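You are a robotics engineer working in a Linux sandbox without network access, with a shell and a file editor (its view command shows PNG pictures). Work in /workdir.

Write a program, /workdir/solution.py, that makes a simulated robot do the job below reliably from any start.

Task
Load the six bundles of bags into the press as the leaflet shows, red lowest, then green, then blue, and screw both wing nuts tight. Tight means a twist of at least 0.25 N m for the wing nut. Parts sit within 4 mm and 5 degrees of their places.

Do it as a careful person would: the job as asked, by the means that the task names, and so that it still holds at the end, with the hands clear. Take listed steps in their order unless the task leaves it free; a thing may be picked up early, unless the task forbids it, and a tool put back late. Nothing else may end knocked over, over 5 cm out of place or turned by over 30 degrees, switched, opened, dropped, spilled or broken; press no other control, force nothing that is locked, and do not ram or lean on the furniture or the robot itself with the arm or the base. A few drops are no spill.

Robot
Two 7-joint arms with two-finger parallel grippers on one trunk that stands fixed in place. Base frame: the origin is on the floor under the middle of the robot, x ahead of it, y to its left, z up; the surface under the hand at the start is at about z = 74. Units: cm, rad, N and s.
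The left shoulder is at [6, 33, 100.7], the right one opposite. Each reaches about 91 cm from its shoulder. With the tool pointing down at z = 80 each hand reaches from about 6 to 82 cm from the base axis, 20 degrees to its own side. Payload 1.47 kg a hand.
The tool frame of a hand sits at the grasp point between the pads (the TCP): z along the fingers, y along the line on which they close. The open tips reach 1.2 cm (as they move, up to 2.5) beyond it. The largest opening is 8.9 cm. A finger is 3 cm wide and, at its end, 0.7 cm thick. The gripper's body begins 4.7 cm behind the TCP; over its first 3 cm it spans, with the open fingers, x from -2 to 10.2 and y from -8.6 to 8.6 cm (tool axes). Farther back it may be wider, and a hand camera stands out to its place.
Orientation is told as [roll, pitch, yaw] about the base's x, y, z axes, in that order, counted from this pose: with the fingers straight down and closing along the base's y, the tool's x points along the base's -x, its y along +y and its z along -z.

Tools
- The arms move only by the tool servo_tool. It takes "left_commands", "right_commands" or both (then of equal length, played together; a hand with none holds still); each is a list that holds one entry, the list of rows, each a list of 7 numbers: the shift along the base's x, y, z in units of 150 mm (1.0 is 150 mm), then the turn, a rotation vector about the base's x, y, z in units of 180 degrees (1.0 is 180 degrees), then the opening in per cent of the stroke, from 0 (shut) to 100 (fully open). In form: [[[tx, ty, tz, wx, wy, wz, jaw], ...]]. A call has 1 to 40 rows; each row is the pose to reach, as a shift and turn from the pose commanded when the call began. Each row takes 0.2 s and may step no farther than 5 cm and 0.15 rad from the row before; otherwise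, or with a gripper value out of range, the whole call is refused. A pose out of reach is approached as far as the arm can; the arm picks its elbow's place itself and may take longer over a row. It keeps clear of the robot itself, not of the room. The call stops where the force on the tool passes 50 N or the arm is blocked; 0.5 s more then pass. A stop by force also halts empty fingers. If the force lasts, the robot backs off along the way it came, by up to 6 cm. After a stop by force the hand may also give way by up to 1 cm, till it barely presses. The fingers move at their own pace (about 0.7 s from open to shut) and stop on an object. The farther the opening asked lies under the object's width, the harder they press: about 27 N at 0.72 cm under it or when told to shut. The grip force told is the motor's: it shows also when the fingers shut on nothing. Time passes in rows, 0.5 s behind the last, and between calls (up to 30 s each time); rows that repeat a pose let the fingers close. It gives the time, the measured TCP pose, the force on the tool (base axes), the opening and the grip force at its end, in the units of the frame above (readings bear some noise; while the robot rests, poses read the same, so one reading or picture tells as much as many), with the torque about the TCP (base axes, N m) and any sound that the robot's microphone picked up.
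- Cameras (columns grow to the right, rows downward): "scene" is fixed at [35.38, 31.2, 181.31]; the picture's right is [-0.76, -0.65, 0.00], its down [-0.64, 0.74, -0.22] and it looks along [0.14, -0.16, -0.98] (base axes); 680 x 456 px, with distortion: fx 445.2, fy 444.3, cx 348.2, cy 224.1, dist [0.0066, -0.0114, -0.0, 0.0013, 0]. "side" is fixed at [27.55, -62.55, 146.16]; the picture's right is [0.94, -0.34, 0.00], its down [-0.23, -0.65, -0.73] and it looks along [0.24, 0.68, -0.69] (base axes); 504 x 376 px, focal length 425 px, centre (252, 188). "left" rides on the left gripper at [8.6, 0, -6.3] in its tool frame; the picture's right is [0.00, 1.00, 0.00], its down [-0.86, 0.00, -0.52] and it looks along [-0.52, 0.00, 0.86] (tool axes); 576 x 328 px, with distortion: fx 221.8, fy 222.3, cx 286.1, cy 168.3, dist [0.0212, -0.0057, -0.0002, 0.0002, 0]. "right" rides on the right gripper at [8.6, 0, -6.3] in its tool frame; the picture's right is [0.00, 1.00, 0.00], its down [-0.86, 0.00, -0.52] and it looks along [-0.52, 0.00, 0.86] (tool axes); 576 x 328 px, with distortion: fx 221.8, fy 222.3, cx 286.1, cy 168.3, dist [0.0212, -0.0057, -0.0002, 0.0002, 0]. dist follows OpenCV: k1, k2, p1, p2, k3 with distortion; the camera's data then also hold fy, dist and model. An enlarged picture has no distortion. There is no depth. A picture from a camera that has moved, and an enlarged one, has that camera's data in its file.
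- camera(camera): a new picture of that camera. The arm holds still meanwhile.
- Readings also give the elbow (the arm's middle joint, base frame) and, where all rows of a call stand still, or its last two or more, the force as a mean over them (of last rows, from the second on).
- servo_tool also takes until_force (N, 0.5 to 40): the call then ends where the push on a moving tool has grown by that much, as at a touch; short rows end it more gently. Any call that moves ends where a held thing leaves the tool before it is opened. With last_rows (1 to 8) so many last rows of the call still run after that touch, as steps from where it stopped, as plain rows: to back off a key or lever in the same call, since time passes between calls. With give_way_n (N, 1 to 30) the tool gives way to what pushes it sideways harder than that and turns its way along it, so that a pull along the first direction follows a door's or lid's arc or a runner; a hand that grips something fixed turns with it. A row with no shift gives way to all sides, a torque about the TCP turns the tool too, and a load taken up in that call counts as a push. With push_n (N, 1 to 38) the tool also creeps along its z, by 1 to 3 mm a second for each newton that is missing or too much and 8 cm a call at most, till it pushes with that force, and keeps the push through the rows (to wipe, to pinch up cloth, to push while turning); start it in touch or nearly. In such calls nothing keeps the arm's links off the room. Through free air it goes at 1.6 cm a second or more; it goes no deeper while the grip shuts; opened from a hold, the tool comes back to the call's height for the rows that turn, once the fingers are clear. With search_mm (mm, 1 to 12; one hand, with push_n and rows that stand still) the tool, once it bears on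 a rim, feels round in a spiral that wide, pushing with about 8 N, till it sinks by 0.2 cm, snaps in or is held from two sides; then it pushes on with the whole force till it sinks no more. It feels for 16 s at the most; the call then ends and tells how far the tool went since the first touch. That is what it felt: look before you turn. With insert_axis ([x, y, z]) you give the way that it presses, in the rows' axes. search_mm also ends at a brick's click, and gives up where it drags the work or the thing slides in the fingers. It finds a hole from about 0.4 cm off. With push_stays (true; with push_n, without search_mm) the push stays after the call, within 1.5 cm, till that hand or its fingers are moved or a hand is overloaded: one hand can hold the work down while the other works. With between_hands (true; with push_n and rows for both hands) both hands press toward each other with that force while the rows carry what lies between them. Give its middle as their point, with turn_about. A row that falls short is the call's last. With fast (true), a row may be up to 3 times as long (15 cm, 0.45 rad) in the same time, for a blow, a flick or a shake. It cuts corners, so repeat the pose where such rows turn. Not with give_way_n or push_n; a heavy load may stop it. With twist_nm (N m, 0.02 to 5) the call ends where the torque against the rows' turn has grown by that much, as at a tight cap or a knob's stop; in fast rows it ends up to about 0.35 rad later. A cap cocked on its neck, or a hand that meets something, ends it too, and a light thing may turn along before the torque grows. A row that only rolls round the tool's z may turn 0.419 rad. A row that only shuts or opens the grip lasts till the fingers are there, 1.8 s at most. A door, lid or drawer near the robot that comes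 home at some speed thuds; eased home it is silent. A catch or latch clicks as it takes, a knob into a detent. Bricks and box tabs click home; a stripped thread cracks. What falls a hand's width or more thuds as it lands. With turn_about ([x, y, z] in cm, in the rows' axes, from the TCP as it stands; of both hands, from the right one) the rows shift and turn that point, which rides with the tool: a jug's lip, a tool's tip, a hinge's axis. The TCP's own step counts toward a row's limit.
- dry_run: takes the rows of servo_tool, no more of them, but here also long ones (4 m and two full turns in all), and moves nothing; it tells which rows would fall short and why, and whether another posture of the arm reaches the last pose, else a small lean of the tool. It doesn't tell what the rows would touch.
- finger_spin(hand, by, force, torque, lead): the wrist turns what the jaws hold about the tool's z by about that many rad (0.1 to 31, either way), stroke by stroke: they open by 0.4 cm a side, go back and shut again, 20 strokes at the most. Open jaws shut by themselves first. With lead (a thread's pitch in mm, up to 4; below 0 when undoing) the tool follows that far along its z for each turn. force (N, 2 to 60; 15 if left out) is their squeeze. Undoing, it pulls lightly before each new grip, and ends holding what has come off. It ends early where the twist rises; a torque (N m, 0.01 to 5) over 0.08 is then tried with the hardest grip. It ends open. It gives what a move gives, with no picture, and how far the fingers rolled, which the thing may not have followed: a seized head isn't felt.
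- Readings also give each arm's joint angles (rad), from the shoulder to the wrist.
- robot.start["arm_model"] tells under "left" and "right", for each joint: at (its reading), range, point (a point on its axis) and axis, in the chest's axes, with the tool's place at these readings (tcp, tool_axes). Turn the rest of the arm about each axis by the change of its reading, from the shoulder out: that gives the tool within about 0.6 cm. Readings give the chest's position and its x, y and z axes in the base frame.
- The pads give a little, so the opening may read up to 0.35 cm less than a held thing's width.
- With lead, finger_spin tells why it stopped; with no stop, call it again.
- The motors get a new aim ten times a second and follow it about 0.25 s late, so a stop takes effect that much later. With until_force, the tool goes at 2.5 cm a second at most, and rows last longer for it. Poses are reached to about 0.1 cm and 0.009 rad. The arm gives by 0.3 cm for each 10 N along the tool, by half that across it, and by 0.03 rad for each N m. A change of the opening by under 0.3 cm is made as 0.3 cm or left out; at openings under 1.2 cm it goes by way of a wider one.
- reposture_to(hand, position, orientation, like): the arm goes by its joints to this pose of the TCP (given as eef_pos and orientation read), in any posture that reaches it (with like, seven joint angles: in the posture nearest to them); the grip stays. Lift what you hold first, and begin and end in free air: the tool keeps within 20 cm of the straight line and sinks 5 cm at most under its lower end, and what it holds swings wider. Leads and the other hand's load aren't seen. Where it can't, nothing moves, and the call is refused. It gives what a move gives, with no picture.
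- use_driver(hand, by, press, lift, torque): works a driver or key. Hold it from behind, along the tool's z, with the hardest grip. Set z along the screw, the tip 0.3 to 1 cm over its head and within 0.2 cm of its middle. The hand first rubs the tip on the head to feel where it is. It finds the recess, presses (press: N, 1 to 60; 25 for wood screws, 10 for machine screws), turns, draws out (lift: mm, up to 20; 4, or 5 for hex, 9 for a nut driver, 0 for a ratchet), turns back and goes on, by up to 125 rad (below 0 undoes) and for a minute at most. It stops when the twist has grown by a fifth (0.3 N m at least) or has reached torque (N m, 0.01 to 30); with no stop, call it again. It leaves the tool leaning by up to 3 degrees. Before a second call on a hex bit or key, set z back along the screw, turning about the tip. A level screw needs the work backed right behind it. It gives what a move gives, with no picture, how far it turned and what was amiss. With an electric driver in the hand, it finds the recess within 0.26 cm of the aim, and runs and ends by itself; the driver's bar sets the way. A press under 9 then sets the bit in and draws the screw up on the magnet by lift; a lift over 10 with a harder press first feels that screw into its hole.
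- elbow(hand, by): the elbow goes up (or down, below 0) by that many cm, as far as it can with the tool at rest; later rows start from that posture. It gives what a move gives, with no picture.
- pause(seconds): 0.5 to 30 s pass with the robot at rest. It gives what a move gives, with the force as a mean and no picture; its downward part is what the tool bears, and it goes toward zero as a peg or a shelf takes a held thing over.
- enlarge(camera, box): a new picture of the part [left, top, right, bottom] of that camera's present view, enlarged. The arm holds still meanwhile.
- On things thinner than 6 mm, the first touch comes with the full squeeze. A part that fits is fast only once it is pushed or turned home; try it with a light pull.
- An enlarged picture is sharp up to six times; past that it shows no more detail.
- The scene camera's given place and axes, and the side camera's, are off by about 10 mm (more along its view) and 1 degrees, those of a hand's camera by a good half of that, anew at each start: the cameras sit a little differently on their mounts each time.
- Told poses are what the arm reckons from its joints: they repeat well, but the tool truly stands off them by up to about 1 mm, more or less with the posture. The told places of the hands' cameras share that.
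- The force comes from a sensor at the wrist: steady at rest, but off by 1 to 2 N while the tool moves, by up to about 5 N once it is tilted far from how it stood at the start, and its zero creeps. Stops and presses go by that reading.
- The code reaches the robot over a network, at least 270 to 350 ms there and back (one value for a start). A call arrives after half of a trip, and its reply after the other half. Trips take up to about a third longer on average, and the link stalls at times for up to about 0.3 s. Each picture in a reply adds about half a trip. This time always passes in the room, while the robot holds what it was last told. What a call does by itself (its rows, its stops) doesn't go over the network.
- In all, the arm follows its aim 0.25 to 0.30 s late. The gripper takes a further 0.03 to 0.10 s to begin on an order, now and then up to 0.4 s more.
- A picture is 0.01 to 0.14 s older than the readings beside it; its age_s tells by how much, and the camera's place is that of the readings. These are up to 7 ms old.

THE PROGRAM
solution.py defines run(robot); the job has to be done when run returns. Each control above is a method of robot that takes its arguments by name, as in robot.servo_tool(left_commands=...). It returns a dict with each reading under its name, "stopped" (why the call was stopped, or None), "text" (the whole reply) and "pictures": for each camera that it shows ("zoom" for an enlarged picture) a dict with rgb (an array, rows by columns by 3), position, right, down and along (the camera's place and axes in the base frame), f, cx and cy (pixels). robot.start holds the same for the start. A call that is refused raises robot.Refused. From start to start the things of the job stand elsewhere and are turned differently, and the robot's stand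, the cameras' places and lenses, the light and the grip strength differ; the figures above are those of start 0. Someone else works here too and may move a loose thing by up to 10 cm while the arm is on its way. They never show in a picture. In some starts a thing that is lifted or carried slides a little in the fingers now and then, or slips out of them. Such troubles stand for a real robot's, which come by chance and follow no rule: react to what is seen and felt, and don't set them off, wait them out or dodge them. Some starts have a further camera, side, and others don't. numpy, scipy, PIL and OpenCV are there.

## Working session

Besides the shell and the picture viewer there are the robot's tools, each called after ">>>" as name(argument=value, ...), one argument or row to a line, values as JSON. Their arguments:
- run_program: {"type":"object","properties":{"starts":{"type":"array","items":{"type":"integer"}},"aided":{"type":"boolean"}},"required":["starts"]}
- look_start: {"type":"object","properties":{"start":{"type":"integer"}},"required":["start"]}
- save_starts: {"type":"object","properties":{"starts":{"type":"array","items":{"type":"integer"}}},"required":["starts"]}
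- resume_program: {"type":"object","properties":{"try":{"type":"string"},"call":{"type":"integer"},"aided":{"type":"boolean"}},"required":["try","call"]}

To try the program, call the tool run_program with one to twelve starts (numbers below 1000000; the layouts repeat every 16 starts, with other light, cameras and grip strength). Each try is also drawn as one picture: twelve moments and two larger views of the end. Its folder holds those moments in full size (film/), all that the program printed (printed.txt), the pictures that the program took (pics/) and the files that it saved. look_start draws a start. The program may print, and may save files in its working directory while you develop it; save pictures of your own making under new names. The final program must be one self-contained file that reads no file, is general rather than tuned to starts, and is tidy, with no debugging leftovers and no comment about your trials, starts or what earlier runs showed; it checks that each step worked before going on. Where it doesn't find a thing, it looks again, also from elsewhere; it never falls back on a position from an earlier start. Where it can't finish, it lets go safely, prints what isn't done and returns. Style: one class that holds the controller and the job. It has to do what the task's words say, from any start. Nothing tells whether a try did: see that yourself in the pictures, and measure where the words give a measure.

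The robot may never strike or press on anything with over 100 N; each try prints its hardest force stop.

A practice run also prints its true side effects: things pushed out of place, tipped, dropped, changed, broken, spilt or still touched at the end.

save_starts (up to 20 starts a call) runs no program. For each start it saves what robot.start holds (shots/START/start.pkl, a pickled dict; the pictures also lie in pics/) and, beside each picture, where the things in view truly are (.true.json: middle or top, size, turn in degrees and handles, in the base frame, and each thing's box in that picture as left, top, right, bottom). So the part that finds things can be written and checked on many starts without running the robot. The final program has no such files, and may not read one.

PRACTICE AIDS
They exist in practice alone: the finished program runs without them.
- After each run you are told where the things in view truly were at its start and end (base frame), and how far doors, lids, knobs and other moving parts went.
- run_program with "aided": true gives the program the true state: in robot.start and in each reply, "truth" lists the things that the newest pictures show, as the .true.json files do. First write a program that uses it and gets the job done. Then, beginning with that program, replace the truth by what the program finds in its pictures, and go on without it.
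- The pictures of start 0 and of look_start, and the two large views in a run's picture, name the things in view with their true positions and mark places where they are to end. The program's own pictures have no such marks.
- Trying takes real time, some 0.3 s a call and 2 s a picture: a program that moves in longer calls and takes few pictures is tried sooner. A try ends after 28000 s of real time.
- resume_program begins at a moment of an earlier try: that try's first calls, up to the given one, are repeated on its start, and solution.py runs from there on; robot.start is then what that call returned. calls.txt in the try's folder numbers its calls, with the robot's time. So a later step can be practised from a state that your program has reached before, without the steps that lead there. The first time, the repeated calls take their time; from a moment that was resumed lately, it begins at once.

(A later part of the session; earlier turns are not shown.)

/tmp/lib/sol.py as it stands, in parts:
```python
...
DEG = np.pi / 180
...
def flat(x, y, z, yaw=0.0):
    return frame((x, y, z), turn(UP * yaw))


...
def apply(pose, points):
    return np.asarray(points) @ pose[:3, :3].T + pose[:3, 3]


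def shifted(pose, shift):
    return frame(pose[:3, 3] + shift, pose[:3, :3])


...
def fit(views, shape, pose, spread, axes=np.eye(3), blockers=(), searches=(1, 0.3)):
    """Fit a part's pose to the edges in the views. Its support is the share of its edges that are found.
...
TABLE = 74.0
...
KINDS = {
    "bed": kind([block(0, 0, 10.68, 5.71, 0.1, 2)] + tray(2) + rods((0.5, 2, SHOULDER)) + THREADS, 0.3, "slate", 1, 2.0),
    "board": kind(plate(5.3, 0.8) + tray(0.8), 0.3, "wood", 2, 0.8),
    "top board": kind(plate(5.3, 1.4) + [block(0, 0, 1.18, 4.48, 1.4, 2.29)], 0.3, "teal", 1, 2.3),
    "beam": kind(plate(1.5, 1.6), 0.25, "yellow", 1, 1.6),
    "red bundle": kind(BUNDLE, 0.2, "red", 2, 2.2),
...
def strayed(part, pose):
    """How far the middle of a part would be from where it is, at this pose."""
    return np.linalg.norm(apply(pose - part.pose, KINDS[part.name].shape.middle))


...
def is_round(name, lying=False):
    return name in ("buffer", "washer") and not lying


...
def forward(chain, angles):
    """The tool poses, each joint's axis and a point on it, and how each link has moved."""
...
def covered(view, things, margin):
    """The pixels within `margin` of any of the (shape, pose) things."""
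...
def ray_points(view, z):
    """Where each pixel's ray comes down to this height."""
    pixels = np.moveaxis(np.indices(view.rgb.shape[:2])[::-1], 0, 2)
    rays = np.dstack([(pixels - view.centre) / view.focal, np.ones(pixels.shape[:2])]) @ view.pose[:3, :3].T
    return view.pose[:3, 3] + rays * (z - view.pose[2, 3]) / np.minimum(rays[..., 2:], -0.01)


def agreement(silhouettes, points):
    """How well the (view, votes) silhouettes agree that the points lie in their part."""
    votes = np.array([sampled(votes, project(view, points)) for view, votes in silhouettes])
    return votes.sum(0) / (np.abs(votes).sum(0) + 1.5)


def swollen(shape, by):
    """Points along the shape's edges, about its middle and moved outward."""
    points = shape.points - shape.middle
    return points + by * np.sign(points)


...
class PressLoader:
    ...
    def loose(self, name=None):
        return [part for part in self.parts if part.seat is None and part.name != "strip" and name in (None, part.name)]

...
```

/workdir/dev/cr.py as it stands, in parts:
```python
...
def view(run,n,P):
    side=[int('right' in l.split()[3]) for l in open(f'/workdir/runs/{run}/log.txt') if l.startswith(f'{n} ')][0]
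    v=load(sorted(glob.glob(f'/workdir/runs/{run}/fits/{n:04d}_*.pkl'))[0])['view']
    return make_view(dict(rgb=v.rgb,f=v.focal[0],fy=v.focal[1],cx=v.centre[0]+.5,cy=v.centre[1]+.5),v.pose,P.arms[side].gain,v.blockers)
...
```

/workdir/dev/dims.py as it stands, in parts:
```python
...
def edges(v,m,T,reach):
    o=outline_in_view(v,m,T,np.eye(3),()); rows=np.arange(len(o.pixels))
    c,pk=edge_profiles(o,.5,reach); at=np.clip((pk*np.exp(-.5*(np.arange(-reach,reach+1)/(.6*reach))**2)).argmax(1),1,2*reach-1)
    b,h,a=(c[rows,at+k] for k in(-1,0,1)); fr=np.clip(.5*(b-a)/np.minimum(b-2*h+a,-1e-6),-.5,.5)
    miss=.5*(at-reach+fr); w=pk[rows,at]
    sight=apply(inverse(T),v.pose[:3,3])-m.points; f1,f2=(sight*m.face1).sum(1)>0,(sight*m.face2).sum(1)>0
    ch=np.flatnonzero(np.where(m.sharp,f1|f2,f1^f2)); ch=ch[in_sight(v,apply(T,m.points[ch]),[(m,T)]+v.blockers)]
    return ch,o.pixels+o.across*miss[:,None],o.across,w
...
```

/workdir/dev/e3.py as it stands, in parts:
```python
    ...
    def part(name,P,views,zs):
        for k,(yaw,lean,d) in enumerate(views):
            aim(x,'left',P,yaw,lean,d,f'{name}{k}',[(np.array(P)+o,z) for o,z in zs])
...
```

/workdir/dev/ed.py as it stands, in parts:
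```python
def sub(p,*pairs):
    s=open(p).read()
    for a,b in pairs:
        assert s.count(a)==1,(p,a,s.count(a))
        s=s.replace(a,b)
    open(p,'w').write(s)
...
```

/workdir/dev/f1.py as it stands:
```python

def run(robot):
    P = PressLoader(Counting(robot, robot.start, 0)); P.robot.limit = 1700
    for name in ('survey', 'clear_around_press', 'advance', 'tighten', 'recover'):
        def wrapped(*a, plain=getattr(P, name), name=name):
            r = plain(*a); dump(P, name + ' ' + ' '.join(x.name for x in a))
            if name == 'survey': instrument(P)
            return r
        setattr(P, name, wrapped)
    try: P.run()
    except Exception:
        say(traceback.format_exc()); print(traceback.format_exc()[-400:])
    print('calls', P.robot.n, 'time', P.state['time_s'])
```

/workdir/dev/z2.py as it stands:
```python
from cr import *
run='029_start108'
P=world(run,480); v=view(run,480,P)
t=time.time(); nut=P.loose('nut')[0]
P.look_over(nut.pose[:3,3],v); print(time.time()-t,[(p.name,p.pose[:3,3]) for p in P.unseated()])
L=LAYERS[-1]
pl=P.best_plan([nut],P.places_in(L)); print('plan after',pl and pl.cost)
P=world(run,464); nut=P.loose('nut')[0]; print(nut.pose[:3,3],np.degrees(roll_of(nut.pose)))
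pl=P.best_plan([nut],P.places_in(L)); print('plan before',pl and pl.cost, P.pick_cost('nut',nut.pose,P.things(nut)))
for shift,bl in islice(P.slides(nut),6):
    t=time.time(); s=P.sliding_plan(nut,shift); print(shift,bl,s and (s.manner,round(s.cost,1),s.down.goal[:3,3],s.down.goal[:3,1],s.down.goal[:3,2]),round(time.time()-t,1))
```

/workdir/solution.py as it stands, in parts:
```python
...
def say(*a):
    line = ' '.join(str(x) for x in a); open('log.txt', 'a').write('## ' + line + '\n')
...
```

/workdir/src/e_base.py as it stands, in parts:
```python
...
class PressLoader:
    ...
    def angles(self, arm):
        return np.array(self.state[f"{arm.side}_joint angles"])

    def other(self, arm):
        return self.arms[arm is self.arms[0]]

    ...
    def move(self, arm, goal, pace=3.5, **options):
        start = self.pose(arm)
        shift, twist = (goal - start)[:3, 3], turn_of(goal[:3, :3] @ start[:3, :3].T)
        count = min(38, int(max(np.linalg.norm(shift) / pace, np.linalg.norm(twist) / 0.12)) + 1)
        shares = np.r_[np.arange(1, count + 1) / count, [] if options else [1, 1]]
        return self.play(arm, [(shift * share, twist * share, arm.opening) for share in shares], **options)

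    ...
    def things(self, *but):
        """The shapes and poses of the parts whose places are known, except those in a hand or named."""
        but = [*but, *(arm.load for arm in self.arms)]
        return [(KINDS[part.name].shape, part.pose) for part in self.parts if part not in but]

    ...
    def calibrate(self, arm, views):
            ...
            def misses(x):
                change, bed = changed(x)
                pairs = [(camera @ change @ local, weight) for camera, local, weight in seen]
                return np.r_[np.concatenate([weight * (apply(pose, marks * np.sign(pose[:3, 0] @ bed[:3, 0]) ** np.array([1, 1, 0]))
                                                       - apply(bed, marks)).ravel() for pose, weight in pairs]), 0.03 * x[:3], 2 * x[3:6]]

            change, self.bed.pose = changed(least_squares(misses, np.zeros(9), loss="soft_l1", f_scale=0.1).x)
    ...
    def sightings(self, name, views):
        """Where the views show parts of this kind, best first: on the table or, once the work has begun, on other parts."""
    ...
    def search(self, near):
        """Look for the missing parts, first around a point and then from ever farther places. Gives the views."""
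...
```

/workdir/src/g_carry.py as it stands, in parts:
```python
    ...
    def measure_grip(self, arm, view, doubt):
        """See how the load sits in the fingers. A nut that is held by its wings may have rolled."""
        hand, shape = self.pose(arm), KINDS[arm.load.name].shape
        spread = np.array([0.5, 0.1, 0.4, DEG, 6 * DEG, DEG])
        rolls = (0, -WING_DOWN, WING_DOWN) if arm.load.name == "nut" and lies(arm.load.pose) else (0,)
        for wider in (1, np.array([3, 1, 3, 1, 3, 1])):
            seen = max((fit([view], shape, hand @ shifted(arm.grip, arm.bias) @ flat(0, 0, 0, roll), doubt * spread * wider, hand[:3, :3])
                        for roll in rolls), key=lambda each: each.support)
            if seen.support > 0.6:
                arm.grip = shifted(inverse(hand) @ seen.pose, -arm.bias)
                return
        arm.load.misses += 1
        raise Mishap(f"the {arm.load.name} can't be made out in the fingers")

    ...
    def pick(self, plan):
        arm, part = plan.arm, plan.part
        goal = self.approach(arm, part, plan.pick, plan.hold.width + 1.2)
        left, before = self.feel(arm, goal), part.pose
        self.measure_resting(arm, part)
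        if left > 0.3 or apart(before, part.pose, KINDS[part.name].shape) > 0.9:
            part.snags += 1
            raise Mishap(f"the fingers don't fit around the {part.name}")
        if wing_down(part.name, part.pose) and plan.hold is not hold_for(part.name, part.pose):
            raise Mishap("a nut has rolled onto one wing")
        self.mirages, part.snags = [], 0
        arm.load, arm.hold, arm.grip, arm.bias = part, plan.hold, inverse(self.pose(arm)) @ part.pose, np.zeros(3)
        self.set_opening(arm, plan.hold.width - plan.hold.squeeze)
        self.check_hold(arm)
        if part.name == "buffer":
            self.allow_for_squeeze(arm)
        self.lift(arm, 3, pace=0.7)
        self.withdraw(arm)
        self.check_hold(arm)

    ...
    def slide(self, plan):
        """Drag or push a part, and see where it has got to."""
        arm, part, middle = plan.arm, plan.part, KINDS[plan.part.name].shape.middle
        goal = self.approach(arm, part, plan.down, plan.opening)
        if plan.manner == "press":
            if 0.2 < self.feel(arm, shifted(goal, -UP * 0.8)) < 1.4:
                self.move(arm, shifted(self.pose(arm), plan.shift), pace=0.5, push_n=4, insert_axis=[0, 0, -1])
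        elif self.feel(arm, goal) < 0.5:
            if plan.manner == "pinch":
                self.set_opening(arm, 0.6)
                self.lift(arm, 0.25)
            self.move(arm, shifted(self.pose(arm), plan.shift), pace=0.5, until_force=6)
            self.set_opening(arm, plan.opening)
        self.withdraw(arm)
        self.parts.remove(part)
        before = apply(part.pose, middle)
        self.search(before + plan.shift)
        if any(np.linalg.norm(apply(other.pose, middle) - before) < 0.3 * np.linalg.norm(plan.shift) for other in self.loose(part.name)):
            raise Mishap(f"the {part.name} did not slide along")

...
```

View /workdir/runs/031_start108/film.png

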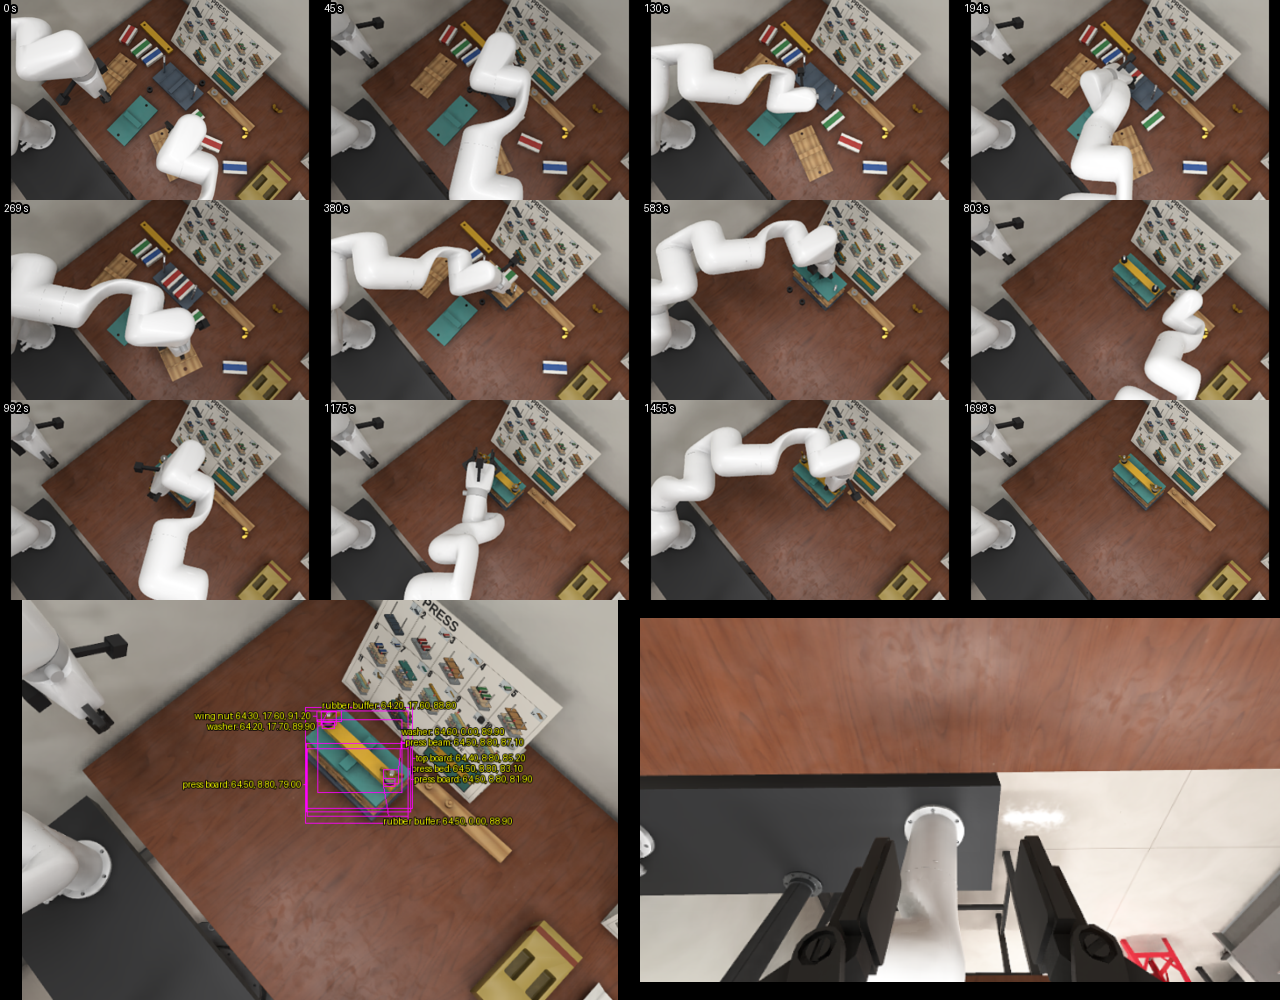

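```bash
cd /workdir; grep -c . runs/029_start100/log.txt; for s in 100 106 107 109; do echo == $s; grep -n "MISHAP" runs/029_start$s/log.txt | cut -c1-100; done; show(){ l=$(grep -n "MISHAP the $2 does not go" runs/$1/log.txt | head -1 | cut -d: -f1); n=$(head -$l runs/$1/log.txt | grep -o "^[0-9]\+" | tail -1); echo "--- $1 $2 $n"; W=135 dev/lg $1 $((n-32)) $n | awk -v k=$3 'NR<=k'; }; show 029_start106 "top board" 36; show 029_start109 buffer 30
```

```text
1668
== 100
493:## MISHAP the green bundle does not go down to its place
690:## MISHAP stopped in row 6 (left hand): the held thing left the tool; the commanded pose is now 
1129:## MISHAP the nut has shifted in the fingers
== 106
584:## MISHAP the top board does not go down to its place
1120:## MISHAP a nut has rolled onto one wing
== 107
288:## MISHAP the board does not go down to its place
772:## MISHAP the top board does not go down to its place
959:## MISHAP the buffer does not go down to its place
== 109
812:## MISHAP the buffer does not go down to its place
--- 029_start106 top board 284
252 t=595.2 l p=[39.79 12.85 81.39] F=[-0.3 0.1 -2.6] T=[ 0. -0.05 -0.02] gap=2.4 g=27.8
253 t=597.3 l p=[39.77 12.86 86.32] F=[ 0. -0.1 -2.3] T=[ 0.02 -0.01 0. ] gap=2.4 g=27.1
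254 t=599.9 l p=[ 39.86 13.05 104.06] F=[-0.2 0.5 -2.2] T=[-0.06 -0.03 -0.02] gap=2.4 g=27.8
255 reposture_to {hand: left} t=603.0 l p=[ 56.32 2.72 104.04] F=[ 0. 0.2 -1.7] T=[-0.02 0.02 -0.01] gap=2.4 g=28.3
256 camera {camera: left}
## fit top board sup 0.95 n 397 moved [-0.01 -0.02 -0. ] [ 0.1 -0.2 -0.2]
257 t=605.4 l p=[56.28 2.82 98.97] F=[ 0.1 -0.1 -1.6] T=[0.02 0.04 0.01] gap=2.4 g=28.1
258 camera {camera: left}
## fit top board sup 0.93 n 397 moved [-0. -0. -0.] [ 0. -0. -0.]
## fit rods sup 0.87 n 384 moved [-0.04 0.04 -0.02] [ 0. -0. 0.1]
259 t=608.3 l p=[63.57 2.85 99.1 ] F=[ 0.2 -0.2 -2.3] T=[0.02 0.02 0.01] gap=2.4 g=27.8
260 {until_force: 2.5} t=615.1 l p=[63.53 2.89 91.52] F=[ 0.5 0. -1.8] T=[0. 0.08 0. ] gap=2.4 g=27.4 TOUCH r21
## height 2.9
261 t=616.8 l p=[63.39 2.92 92.05] F=[ 0.3 0.1 -2. ] T=[-0.01 0.04 -0.01] gap=2.4 g=27.7
262 {until_force: 2.5} t=619.1 l p=[63.49 3.01 91.6 ] F=[ 0.2 -0.3 -1.9] T=[0.02 0.06 0.01] gap=2.4 g=28.2 TOUCH r7
## height 2.98
263 t=621.0 l p=[63.52 2.81 92.09] F=[ 0.6 0.7 -1.4] T=[0.09 0.11 0. ] gap=2.4 g=28.0
## ease [ 0.9 -0.3 -0.2]
264 {until_force: 2.5} t=623.7 l p=[63.56 2.8 91.57] F=[ 0.4 -0.1 -1.3] T=[0.05 0.09 0.01] gap=2.4 g=28.0 TOUCH r9
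## height 2.95
265 t=625.4 l p=[63.64 2.91 92.14] F=[-0.5 0.1 -1.7] T=[-0.04 0.13 -0.02] gap=2.4 g=28.1
266 {until_force: 2.5} t=627.0 l p=[63.62 2.92 92.1 ] F=[-0.5 -0.1 -2.3] T=[-0.01 0.09 0.01] gap=2.4 g=27.6 TOUCH r3
## height 3.48
267 t=628.7 l p=[63.51 2.85 92.61] F=[ 0.5 0. -1.8] T=[0. 0.08 0. ] gap=2.4 g=27.5
268 {until_force: 2.5} t=631.5 l p=[63.4 2.84 91.63] F=[ 0.4 -0.1 -2.1] T=[0.01 0. 0.03] gap=2.4 g=27.8 TOUCH r10
## height 3.01
269 t=633.5 l p=[63.62 2.75 92.05] F=[-3. 1.3 -2.6] T=[0.02 0.13 0.06] gap=2.4 g=28.4
## ease [1.6 1.9 1.3]
270 {until_force: 2.5} t=635.4 l p=[63.6 2.76 92.07] F=[-0.5 0. -1.5] T=[0.03 0.07 0.03] gap=2.4 g=27.8 TOUCH r5
## height 3.45
271 t=637.3 l p=[63.53 3.03 92.54] F=[ 0.4 -2.3 -2.1] T=[-0.1 0.06 -0.01] gap=2.4 g=27.5
## ease [-2.1 -0.2 0. ]
272 {until_force: 2.5} t=640.0 l p=[63.59 3. 91.56] F=[ 0.1 -0.3 -2. ] T=[-0.04 0.01 0. ] gap=2.4 g=27.5 TOUCH r9
## height 2.94
273 t=641.9 l p=[63.48 2.77 92.13] F=[ 0.4 0.3 -1.8] T=[0.02 0.06 0. ] gap=2.4 g=28.0
274 {until_force: 2.5} t=644.0 l p=[63.43 2.77 91.74] F=[ 0.8 1.4 -1.8] T=[0.06 0.08 0.03] gap=2.4 g=27.8 TOUCH r6
--- 029_start109 buffer 400
368 t=885.8 r p=[50.85 -0.72 80.29] F=[0.5 0. 0.6] T=[ 0.03 0.08 -0.02] gap=2.47 g=9.5
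369 t=888.0 r p=[50.82 -0.71 85.25] F=[0.3 0. 0.5] T=[0.02 0.04 0. ] gap=2.47 g=9.4
370 t=890.6 r p=[ 50.81 -0.69 104.08] F=[0.3 0.2 0.7] T=[ 0.02 0.06 -0.02] gap=2.47 g=10.1
371 reposture_to {hand: right} t=894.2 r p=[ 62.09 11.59 104.01] F=[0.9 0.2 0.3] T=[-0.04 0.13 0.01] gap=2.47 g=9.9
372 enlarge {camera: right, box: [140, 143, 428, 307]}
## fit buffer sup 0.74 n 116 moved [-0.08 -0.11 -0.31] [-0.5 0.7 0. ]
373 t=896.5 r p=[62.17 11.59 98.24] F=[0.9 0.2 0. ] T=[-0.02 0.12 0.03] gap=2.47 g=10.0
374 enlarge {camera: right, box: [141, 144, 429, 308]}
## fit buffer sup 0.79 n 116 moved [0.04 0.03 0.12] [-0.6 0.4 -0. ]
## fit rods sup 0.88 n 158 moved [-0.06 0.02 0. ] [ 0. -0. 0.]
375 t=898.8 r p=[63.35 13.02 98.14] F=[ 1. 0.1 -0.1] T=[-0.01 0.13 0.03] gap=2.47 g=9.8
376 {until_force: 2.5} t=902.1 r p=[63.42 13.02 95.36] F=[ 0.6 -0.2 0.2] T=[0. 0.13 0.03] gap=2.47 g=9.6 TOUCH r9
## height 1.25
377 t=903.9 r p=[63.36 13.07 95.94] F=[1. 0.2 0.1] T=[-0.03 0.14 0.03] gap=2.47 g=10.1
378 {until_force: 2.5} t=906.7 r p=[63.34 13.07 95.3 ] F=[ 1. -0.7 -0.4] T=[-0.02 0.13 0.03] gap=2.47 g=9.4 TOUCH r10
## height 1.19
379 t=908.4 r p=[63.42 12.88 95.87] F=[ 1. 0. -0.2] T=[0.01 0.12 0.03] gap=2.47 g=9.8
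380 {until_force: 2.5} t=911.2 r p=[63.43 12.94 95.32] F=[ 1. -0.1 -0.1] T=[0.02 0.13 0.04] gap=2.47 g=9.6 TOUCH r9
## height 1.21
381 t=912.9 r p=[63.53 13.09 95.91] F=[ 0.9 0.2 -0.1] T=[-0.03 0.11 0.02] gap=2.47 g=9.5
382 {until_force: 2.5} t=915.3 r p=[63.45 13.16 95.42] F=[1. 0.1 0.5] T=[0.03 0.1 0.04] gap=2.47 g=10.0 TOUCH r7
## height 1.31
383 t=917.3 r p=[63.24 12.91 95.92] F=[0.8 0.1 0. ] T=[-0.01 0.11 0.02] gap=2.47 g=9.7
384 {until_force: 2.5} t=920.2 r p=[63.29 12.99 95.27] F=[ 0.9 -0.3 -0.5] T=[-0.01 0.08 0.02] gap=2.47 g=9.6 TOUCH r10
## height 1.16
385 t=922.2 r p=[63.53 12.97 95.89] F=[ 0.7 0.1 -0.2] T=[0. 0.09 0.01] gap=2.47 g=9.4
386 {until_force: 2.5} t=924.7 r p=[63.62 12.87 95.42] F=[1. 0.1 0.7] T=[0. 0.1 0.02] gap=2.47 g=10.4 TOUCH r8
## height 1.31
387 t=926.7 r p=[63.32 13.15 95.99] F=[0.8 0.2 0. ] T=[-0.03 0.11 0.01] gap=2.47 g=9.7
388 {until_force: 2.5} t=929.3 r p=[63.37 13.3 95.4 ] F=[1.2 0.3 0.5] T=[-0.01 0.12 0.03] gap=2.47 g=8.9 TOUCH r9
```

```bash
cd /workdir; sed -n 1,150p src/a_geom.py; cat src/c_arm.py; sed -n 268,280p src/e_base.py
```

```text
"""Load the bag press as its leaflet shows and screw both wing nuts tight.

Every part has a small solid model. The hand cameras, calibrated on the press bed, find the parts by
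colour and measure them by fitting the models' edges, on the table and again in the fingers. Grasps
and arm postures are chosen against a model of the room, and every contact is made under a force limit.
Units: cm, rad, N, N m. Poses are 4 x 4 matrices in the base frame.
"""
from contextlib import suppress
from functools import lru_cache, partial
from itertools import islice, product

import cv2
import numpy as np
from scipy import ndimage
from scipy.optimize import least_squares
from scipy.spatial.transform import Rotation

UP = np.array([0.0, 0.0, 1.0])
DEG = np.pi / 180


class Record:
    """A few named values."""

    def __init__(self, **values):
        vars(self).update(values)


# ---------------------------------------------------------------- poses

def frame(position=(0, 0, 0), axes=None):
    pose = np.eye(4)
    pose[:3, 3] = position
    if axes is not None:
        pose[:3, :3] = axes
    return pose


def turn(vector):
    return cv2.Rodrigues(np.asarray(vector, float))[0]


def turn_of(axes):
    return Rotation.from_matrix(axes).as_rotvec()


def flat(x, y, z, yaw=0.0):
    return frame((x, y, z), turn(UP * yaw))


def inverse(pose):
    return frame(-pose[:3, :3].T @ pose[:3, 3], pose[:3, :3].T)


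def apply(pose, points):
    return np.asarray(points) @ pose[:3, :3].T + pose[:3, 3]


def shifted(pose, shift):
    return frame(pose[:3, 3] + shift, pose[:3, :3])


def turned(pose, vector, pivot):
    axes = turn(vector)
    return frame(pivot + axes @ (pose[:3, 3] - pivot), axes @ pose[:3, :3])


def apart(a, b, shape):
    """How far the points of a shape move, at the most, between two poses."""
    return np.linalg.norm(apply(a, shape.points) - apply(b, shape.points), axis=1).max()


def bearing(vector):
    return np.arctan2(vector[1], vector[0])


def heading(angle):
    return np.array([np.cos(angle), np.sin(angle), 0.0])


def wrap(angle, period=2 * np.pi):
    return (angle + period / 2) % period - period / 2


def tool_axes(side, lean=0.0):
    """Tool axes with the camera toward the bearing `side` and the fingers leaning that way."""
    z = heading(side) * np.sin(lean) - UP * np.cos(lean)
    x = heading(side) * np.cos(lean) + UP * np.sin(lean)
    return np.c_[x, np.cross(z, x), z]


# ---------------------------------------------------------------- solid models

def prism(outline, low, high, place=None, smooth=False, solid=True):
    """A convex outline (counter-clockwise) drawn out along z; if not solid, just the rims of a hole."""
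    a = np.array(outline, float)
    b, count = np.roll(a, -1, 0), len(a)
    side = np.c_[(b - a)[:, 1], (a - b)[:, 0], np.zeros(count)]
    side /= np.linalg.norm(side, axis=1)[:, None]
    up = np.tile(UP, (count, 1))
    a0, a1, b0, b1 = (np.c_[ring, np.full(count, z)] for ring in (a, b) for z in (low, high))
    piece = Record(start=np.r_[a1, a0, a0], end=np.r_[b1, b0, a1], face1=np.r_[up, -up, side],
                   face2=np.r_[side, side, np.roll(side, 1, 0)] if solid else np.r_[up, -up, side],
                   sharp=np.r_[np.ones(2 * count, bool), np.full(count, not smooth)], solid=solid,
                   normals=np.r_[side, [UP, -UP]], anchors=np.r_[a0, a1[:1], a0[:1]])
    if place is not None:
        for name in ("start", "end", "anchors"):
            setattr(piece, name, apply(place, getattr(piece, name)))
        for name in ("face1", "face2", "normals"):
            setattr(piece, name, getattr(piece, name) @ place[:3, :3].T)
    return piece


def block(x, y, half_x, half_y, low, high, place=None):
    return prism([(x - half_x, y - half_y), (x + half_x, y - half_y), (x + half_x, y + half_y),
                  (x - half_x, y + half_y)], low, high, place)


def cylinder(x, y, radius, low, high, solid=True, sides=32):
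    angles = np.arange(sides) * 2 * np.pi / sides
    return prism(np.c_[x + radius * np.cos(angles), y + radius * np.sin(angles)], low, high, None, True, solid)


def model(pieces, spacing):
    """Points along all edges, and the bounding planes of all solid pieces."""
    def joined(name):
        return np.concatenate([getattr(piece, name) for piece in pieces])

    start, span = joined("start"), joined("end") - joined("start")
    length = np.linalg.norm(span, axis=1)
    counts = np.maximum(1, np.round(length / spacing).astype(int))
    edge = np.repeat(np.arange(len(start)), counts)
    share = np.concatenate([(np.arange(count) + 0.5) / count for count in counts])
    solids = [piece for piece in pieces if piece.solid]
    return Record(points=start[edge] + span[edge] * share[:, None], tangents=(span / length[:, None])[edge],
                  face1=joined("face1")[edge], face2=joined("face2")[edge], sharp=joined("sharp")[edge],
                  hulls=[piece.start for piece in solids], middle=(start.min(0) + start.max(0)) / 2,
                  size=np.ptp(start, axis=0), radius=np.linalg.norm(np.ptp(start, axis=0)) / 2,
                  normals=np.concatenate([piece.normals for piece in solids]),
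                  offsets=np.concatenate([(piece.normals * piece.anchors).sum(1) for piece in solids]),
                  firsts=np.cumsum([0] + [len(piece.normals) for piece in solids[:-1]]))


def distances(shape, points):
    """How far each point is outside the shape, at least; negative inside."""
    return np.maximum.reduceat(points @ shape.normals.T - shape.offsets, shape.firsts, axis=1).min(1)


def near_box(shape, points, margin):
    return (np.abs(points - shape.middle) < shape.size / 2 + margin).all(-1)


# ---------------------------------------------------------------- arm kinematics, many postures at once

HAND_DOWN = np.diag([-1.0, 1.0, -1.0])
STRAIGHT_ELBOW = 0.4
BALLS = np.array([      # they cover the arm: link, place from the shoulder (ahead, outward, up) and radius
    (2, 0, 0, 19, 5), (2, 5.3, 7, 29.3, 6), (2, 5.3, -1, 29.3, 6), (3, -2.5, 7, 36.5, 5.5), (3, -2.5, 0, 37, 5.5),
    (3, -2.5, 0, 46, 5), (4, -2.5, 5, 54, 4.5), (4, -2.5, 6.5, 62.5, 4.5), (4, -2.5, 0, 63.5, 5.5),
    (5, -10.1, 0, 65, 5.5), (5, -10.1, 0, 71, 4.8)])


def reading(reply, side):
    return frame(reply[f"{side}_eef_pos"], Rotation.from_euler("xyz", reply[f"{side}_orientation"]).as_matrix() @ HAND_DOWN)


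def roll_pitch_yaw(hand):
    """A hand's orientation as the robot tells it; this holds at a pitch of a right angle too."""
    axes = hand[:3, :3] @ HAND_DOWN
    yaw = bearing(axes[:, 0])
    axes = turn(-UP * yaw) @ axes
    return np.array([np.arctan2(-axes[1, 2], axes[1, 1]), np.arctan2(-axes[2, 0], axes[0, 0]), yaw])


def joint_chain(start, side):
    """The arm's axes, joints, tool and covering balls in the base frame, with all joints at zero."""
    told = start["arm_model"][side]
    chest = frame(start["chest position"], Rotation.from_matrix(np.transpose(start["chest axes"])).as_matrix())
    axes = np.array(told["axis"], float) @ chest[:3, :3].T
    tool = frame(told["tcp"], Rotation.from_matrix(np.transpose(told["tool_axes"])).as_matrix())
    chain = Record(axes=axes / np.linalg.norm(axes, axis=1)[:, None], points=apply(chest, told["point"]),
                   tool=chest @ tool, limits=np.array(told["range"], float).T)
    chain.tool, chain.axes, chain.points, _ = (values[0] for values in forward(chain, -np.array([told["at"]])))
    chain.balls = chain.points[0] + BALLS[:, 1:4] * (1, np.sign(chain.points[0, 1]), 1)
    return chain


def forward(chain, angles):
    """The tool poses, each joint's axis and a point on it, and how each link has moved."""
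    cross = np.cross(np.eye(3), chain.axes[:, None])
    angles = angles[..., None, None]
    turns = np.eye(3) + np.sin(angles) * cross + (1 - np.cos(angles)) * (cross @ cross)
    links = np.tile(np.eye(4), (len(angles), 7, 1, 1))
    links[..., :3, :3], links[..., :3, 3] = turns, chain.points - (turns @ chain.points[..., None])[..., 0]
    for joint in range(1, 7):
        links[:, joint] = links[:, joint - 1] @ links[:, joint]
    axes, points = ((links[..., :3, :3] @ vectors[..., None])[..., 0] for vectors in (chain.axes, chain.points))
    return links[:, 6] @ chain.tool, axes, points + links[..., :3, 3], links


def arm_balls(chain, angles):
    links = forward(chain, angles)[3][:, BALLS[:, 0].astype(int)]
    return (links[..., :3, :3] @ chain.balls[..., None])[..., 0] + links[..., :3, 3]


def pursue(chain, angles, goals, steps, swing=None):
    """Move toward the goals by least joint motion, as the servo does. Gives the angles and who has arrived.

    With `swing`, the upper arm's roll also seeks that angle and the forearm's its middle.
    """
    for step in range(steps + 1):
        poses, axes, points, _ = forward(chain, angles)
        miss = np.c_[(goals - poses)[:, :3, 3] / 100, turn_of(goals[:, :3, :3] @ poses[:, :3, :3].transpose(0, 2, 1))]
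        if step == steps:
            return angles, np.abs(miss).max(1) < 0.002
        slopes = np.concatenate([np.cross(axes, poses[:, None, :3, 3] - points) / 100, axes], 2)
        pull = np.zeros((len(angles), 7, 1))
        if swing is not None and step < steps - 3:
            pull[:, 2, 0], pull[:, 4, 0] = 0.6 * (swing - angles[:, 2]), -0.12 * angles[:, 4]
        rows = slopes.transpose(0, 2, 1)
        change = pull + slopes @ np.linalg.solve(rows @ slopes + 1e-4 * np.eye(6), miss[..., None] - rows @ pull)
        angles = angles + change[..., 0] / np.maximum(1, np.abs(change).max(1) / 0.4)
        angles[:, 3] = np.maximum(angles[:, 3], STRAIGHT_ELBOW + 0.15)


def postures(chain, goals, swing=0.0):
    """An elbow-up posture for each goal, and whether it reaches that."""
    out = goals[:, :3, 3] - 25 * goals[:, :3, 2] - chain.points[0]
    angles = np.tile([0, 0.1, 0, 1.6, 0, 1.1, 0], (len(goals), 1))
    straight_ahead = forward(chain, angles[:1])[0][0, :3, 3] - chain.points[0]
    angles[:, 0] = wrap(bearing(out.T) - bearing(straight_ahead)) * np.sign(chain.axes[0, 2])
    poses = forward(chain, angles)[0]
    rest = Rotation.from_matrix(poses[:, :3, :3].transpose(0, 2, 1) @ goals[:, :3, :3]).as_quat()
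    angles[:, 6] = wrap(2 * np.arctan2(rest[:, 2], rest[:, 3])) * roll_sense(chain)
    angles, arrived = pursue(chain, angles, goals, 24, swing)
    angles[:, 6] = wrap(angles[:, 6])
    return angles, arrived


def roll_sense(chain):
    """Whether the last joint turns the tool about its z (1) or the other way (-1)."""
    return np.sign(chain.axes[6] @ chain.tool[:3, 2])


def strain(chain, angles):
    """A cost for postures near a joint's end, a stretched elbow or a straight wrist; infinite if too near."""
    room = np.minimum(angles - chain.limits[0], chain.limits[1] - angles).min(-1)
    bend = angles[..., 3] - STRAIGHT_ELBOW
    cost = (4 * np.maximum(0, 0.45 - room) + 4 * np.maximum(0, 0.7 - bend)
            + 4 * np.maximum(0, 0.35 - np.abs(angles[..., 5])) + 0.5 * angles[..., 2] ** 2 + 0.2 * angles[..., 4] ** 2)
    return np.where((room > 0.12) & (bend > 0.28), cost, np.inf)
            self.call(self.robot.reposture_to, hand=arm.side, position=points[-1].tolist(),
                      orientation=roll_pitch_yaw(hands[-1]).tolist(), like=end.tolist())
        except Mishap:
            if not arm.load:
                raise
            any(self.move(arm, hand, until_force=8) for hand in forward(arm.chain, np.linspace(self.angles(arm), end, 7)[1:])[0])
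        if self.state["stopped"]:
            raise Mishap(self.state["stopped"])

    def travel_to_any(self, arm, goals, costs):
        """Go to the cheapest of these poses that the arm can take up in the clear. Tells whether there was one."""
        ways, things = [], self.things()
        for swing in SWINGS[arm.side]:
```

```bash
cd /workdir; cat > dev/final.sh <<'E'
#!/bin/bash
# final.sh: solution.py = src without the log lines
cd /workdir; cat src/*.py | grep -v '^ *say(' > solution.py; python -m py_compile solution.py && rm -rf __pycache__ && wc -l solution.py; grep -n "say(\|print(\|open(\|pickle\|truth" solution.py
E
chmod +x dev/final.sh; dev/final.sh; cd dev; python names.py; awk 'length>135' ../solution.py | cut -c1-200
```

```text
2050 solution.py
2010:                print(f"Trouble: {mishap}.")
2042:                    print(f"Giving up, as {mishap}. Not done: {', '.join(name for name, *_ in steps[number:])}.")
2045:            print("The press is loaded and both wing nuts are tight.")
unknown self attrs set()
unused methods {'__init__'}
undefined set()
unused {None, '_'}
                                                       - apply(bed, marks)).ravel() for pose, weight in pairs]), 0.03 * x[:3], 2 * x[3:6]]
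                propped = fit([view], shape, (guess or best).pose, [0.5, 0.5, 0.5, tilt, tilt, yaw], blockers=things, searches=(1, 0.5, 0.2))
            poses = [pose for pose in self.sightings(part.name, [view]) if strayed(part, pose) < 1 + 0.4 * KINDS[part.name].shape.radius]
        known = covered(view, self.things(), 0.15) | ~view.masks["open"] | (ray_points(view, TABLE) @ self.edges[3, :3] > self.edges[3, 3])
                inside, outside = (agreement(nearest, apply(best.pose, shape.middle + swollen(shape, by))[None]).mean() for by in (-0.25, 0.8))
            seen = max((fit([view], shape, hand @ shifted(arm.grip, arm.bias) @ flat(0, 0, 0, roll), doubt * spread * wider, hand[:3, :3])
        spread = [0.2, 0.2, 0.4 if rocking else 0.15, 1.5 * DEG, 1.5 * DEG, (0.01 if is_round(part.name) else 8 if rocking else 2) * DEG]
        if any(np.linalg.norm(apply(other.pose, middle) - before) < 0.3 * np.linalg.norm(plan.shift) for other in self.loose(part.name)):
```

```bash
cd /workdir/dev; python - <<'E'
from ed import sub
sub('/workdir/src/e_base.py',
('''                pairs = [(camera @ change @ local, weight) for camera, local, weight in seen]
                return np.r_[np.concatenate([weight * (apply(pose, marks * np.sign(pose[:3, 0] @ bed[:3, 0]) ** np.array([1, 1, 0]))
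                                                       - apply(bed, marks)).ravel() for pose, weight in pairs]), 0.03 * x[:3], 2 * x[3:6]]
''','''                errors = []
                for camera, local, weight in seen:
                    pose = camera @ change @ local
                    flip = np.sign(pose[:3, 0] @ bed[:3, 0])
                    errors.append(weight * (apply(pose, marks * (flip, flip, 1)) - apply(bed, marks)).ravel())
                return np.concatenate([*errors, 0.03 * x[:3], 2 * x[3:6]])
'''),
('''                propped = fit([view], shape, (guess or best).pose, [0.5, 0.5, 0.5, tilt, tilt, yaw], blockers=things, searches=(1, 0.5, 0.2))
''','''                propped = fit([view], shape, (guess or best).pose, [0.5, 0.5, 0.5, tilt, tilt, yaw],
                              blockers=things, searches=(1, 0.5, 0.2))
'''),
('''            poses = [pose for pose in self.sightings(part.name, [view]) if strayed(part, pose) < 1 + 0.4 * KINDS[part.name].shape.radius]
''','''            reach = 1 + 0.4 * KINDS[part.name].shape.radius
            poses = [pose for pose in self.sightings(part.name, [view]) if strayed(part, pose) < reach]
'''),
('''        known = covered(view, self.things(), 0.15) | ~view.masks["open"] | (ray_points(view, TABLE) @ self.edges[3, :3] > self.edges[3, 3])
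''','''        known = covered(view, self.things(), 0.15) | ~view.masks["open"]
        known |= ray_points(view, TABLE) @ self.edges[3, :3] > self.edges[3, 3]
'''),
('''                inside, outside = (agreement(nearest, apply(best.pose, shape.middle + swollen(shape, by))[None]).mean() for by in (-0.25, 0.8))
''','''                inside, outside = (agreement(nearest, apply(best.pose, shape.middle + swollen(shape, by))[None]).mean()
                                   for by in (-0.25, 0.8))
'''),
('''            any(self.move(arm, hand, until_force=8) for hand in forward(arm.chain, np.linspace(self.angles(arm), end, 7)[1:])[0])
''','''            for hand in forward(arm.chain, np.linspace(self.angles(arm), end, 7)[1:])[0]:
                if self.move(arm, hand, until_force=8):
                    break
'''))
sub('/workdir/src/g_carry.py',
('''            seen = max((fit([view], shape, hand @ shifted(arm.grip, arm.bias) @ flat(0, 0, 0, roll), doubt * spread * wider, hand[:3, :3])
                        for roll in rolls), key=lambda each: each.support)
''','''            seen = max((fit([view], shape, guess, doubt * spread * wider, hand[:3, :3]) for guess in guesses),
                       key=lambda each: each.support)
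'''),
('''        for wider in (1, np.array([3, 1, 3, 1, 3, 1])):
''','''        guesses = [hand @ shifted(arm.grip, arm.bias) @ flat(0, 0, 0, roll) for roll in rolls]
        for wider in (1, np.array([3, 1, 3, 1, 3, 1])):
'''),
('''        spread = [0.2, 0.2, 0.4 if rocking else 0.15, 1.5 * DEG, 1.5 * DEG, (0.01 if is_round(part.name) else 8 if rocking else 2) * DEG]
''','''        yaw = (0.01 if is_round(part.name) else 8 if rocking else 2) * DEG
        spread = [0.2, 0.2, 0.4 if rocking else 0.15, 1.5 * DEG, 1.5 * DEG, yaw]
'''),
('''        arm, part, middle = plan.arm, plan.part, KINDS[plan.part.name].shape.middle
''','''        arm, part = plan.arm, plan.part
'''),
('''        before = apply(part.pose, middle)
        self.search(before + plan.shift)
        if any(np.linalg.norm(apply(other.pose, middle) - before) < 0.3 * np.linalg.norm(plan.shift) for other in self.loose(part.name)):
''','''        self.search(apply(part.pose, KINDS[part.name].shape.middle) + plan.shift)
        if any(strayed(part, other.pose) < 0.3 * np.linalg.norm(plan.shift) for other in self.loose(part.name)):
'''))
E
cd ..; dev/build.sh dev/h.py dev/f1.py; dev/final.sh; cd dev; python names.py; python z2.py | head -4
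```

```text
2169 solution.py
2060 solution.py
2020:                print(f"Trouble: {mishap}.")
2052:                    print(f"Giving up, as {mishap}. Not done: {', '.join(name for name, *_ in steps[number:])}.")
2055:            print("The press is loaded and both wing nuts are tight.")
unknown self attrs set()
unused methods {'__init__'}
undefined set()
unused {None, '_'}
look_over strip [ 74.194 -14.543  74.02 ] [ 73.089 -12.596  74.021]
14.353036403656006 [('strip', array([ 73.089, -12.596,  74.021])), ('nut', array([ 67.965, -26.573,  74.946]))]
plan after None
[ 71.618 -26.384  74.947] 16.49734263852105
```

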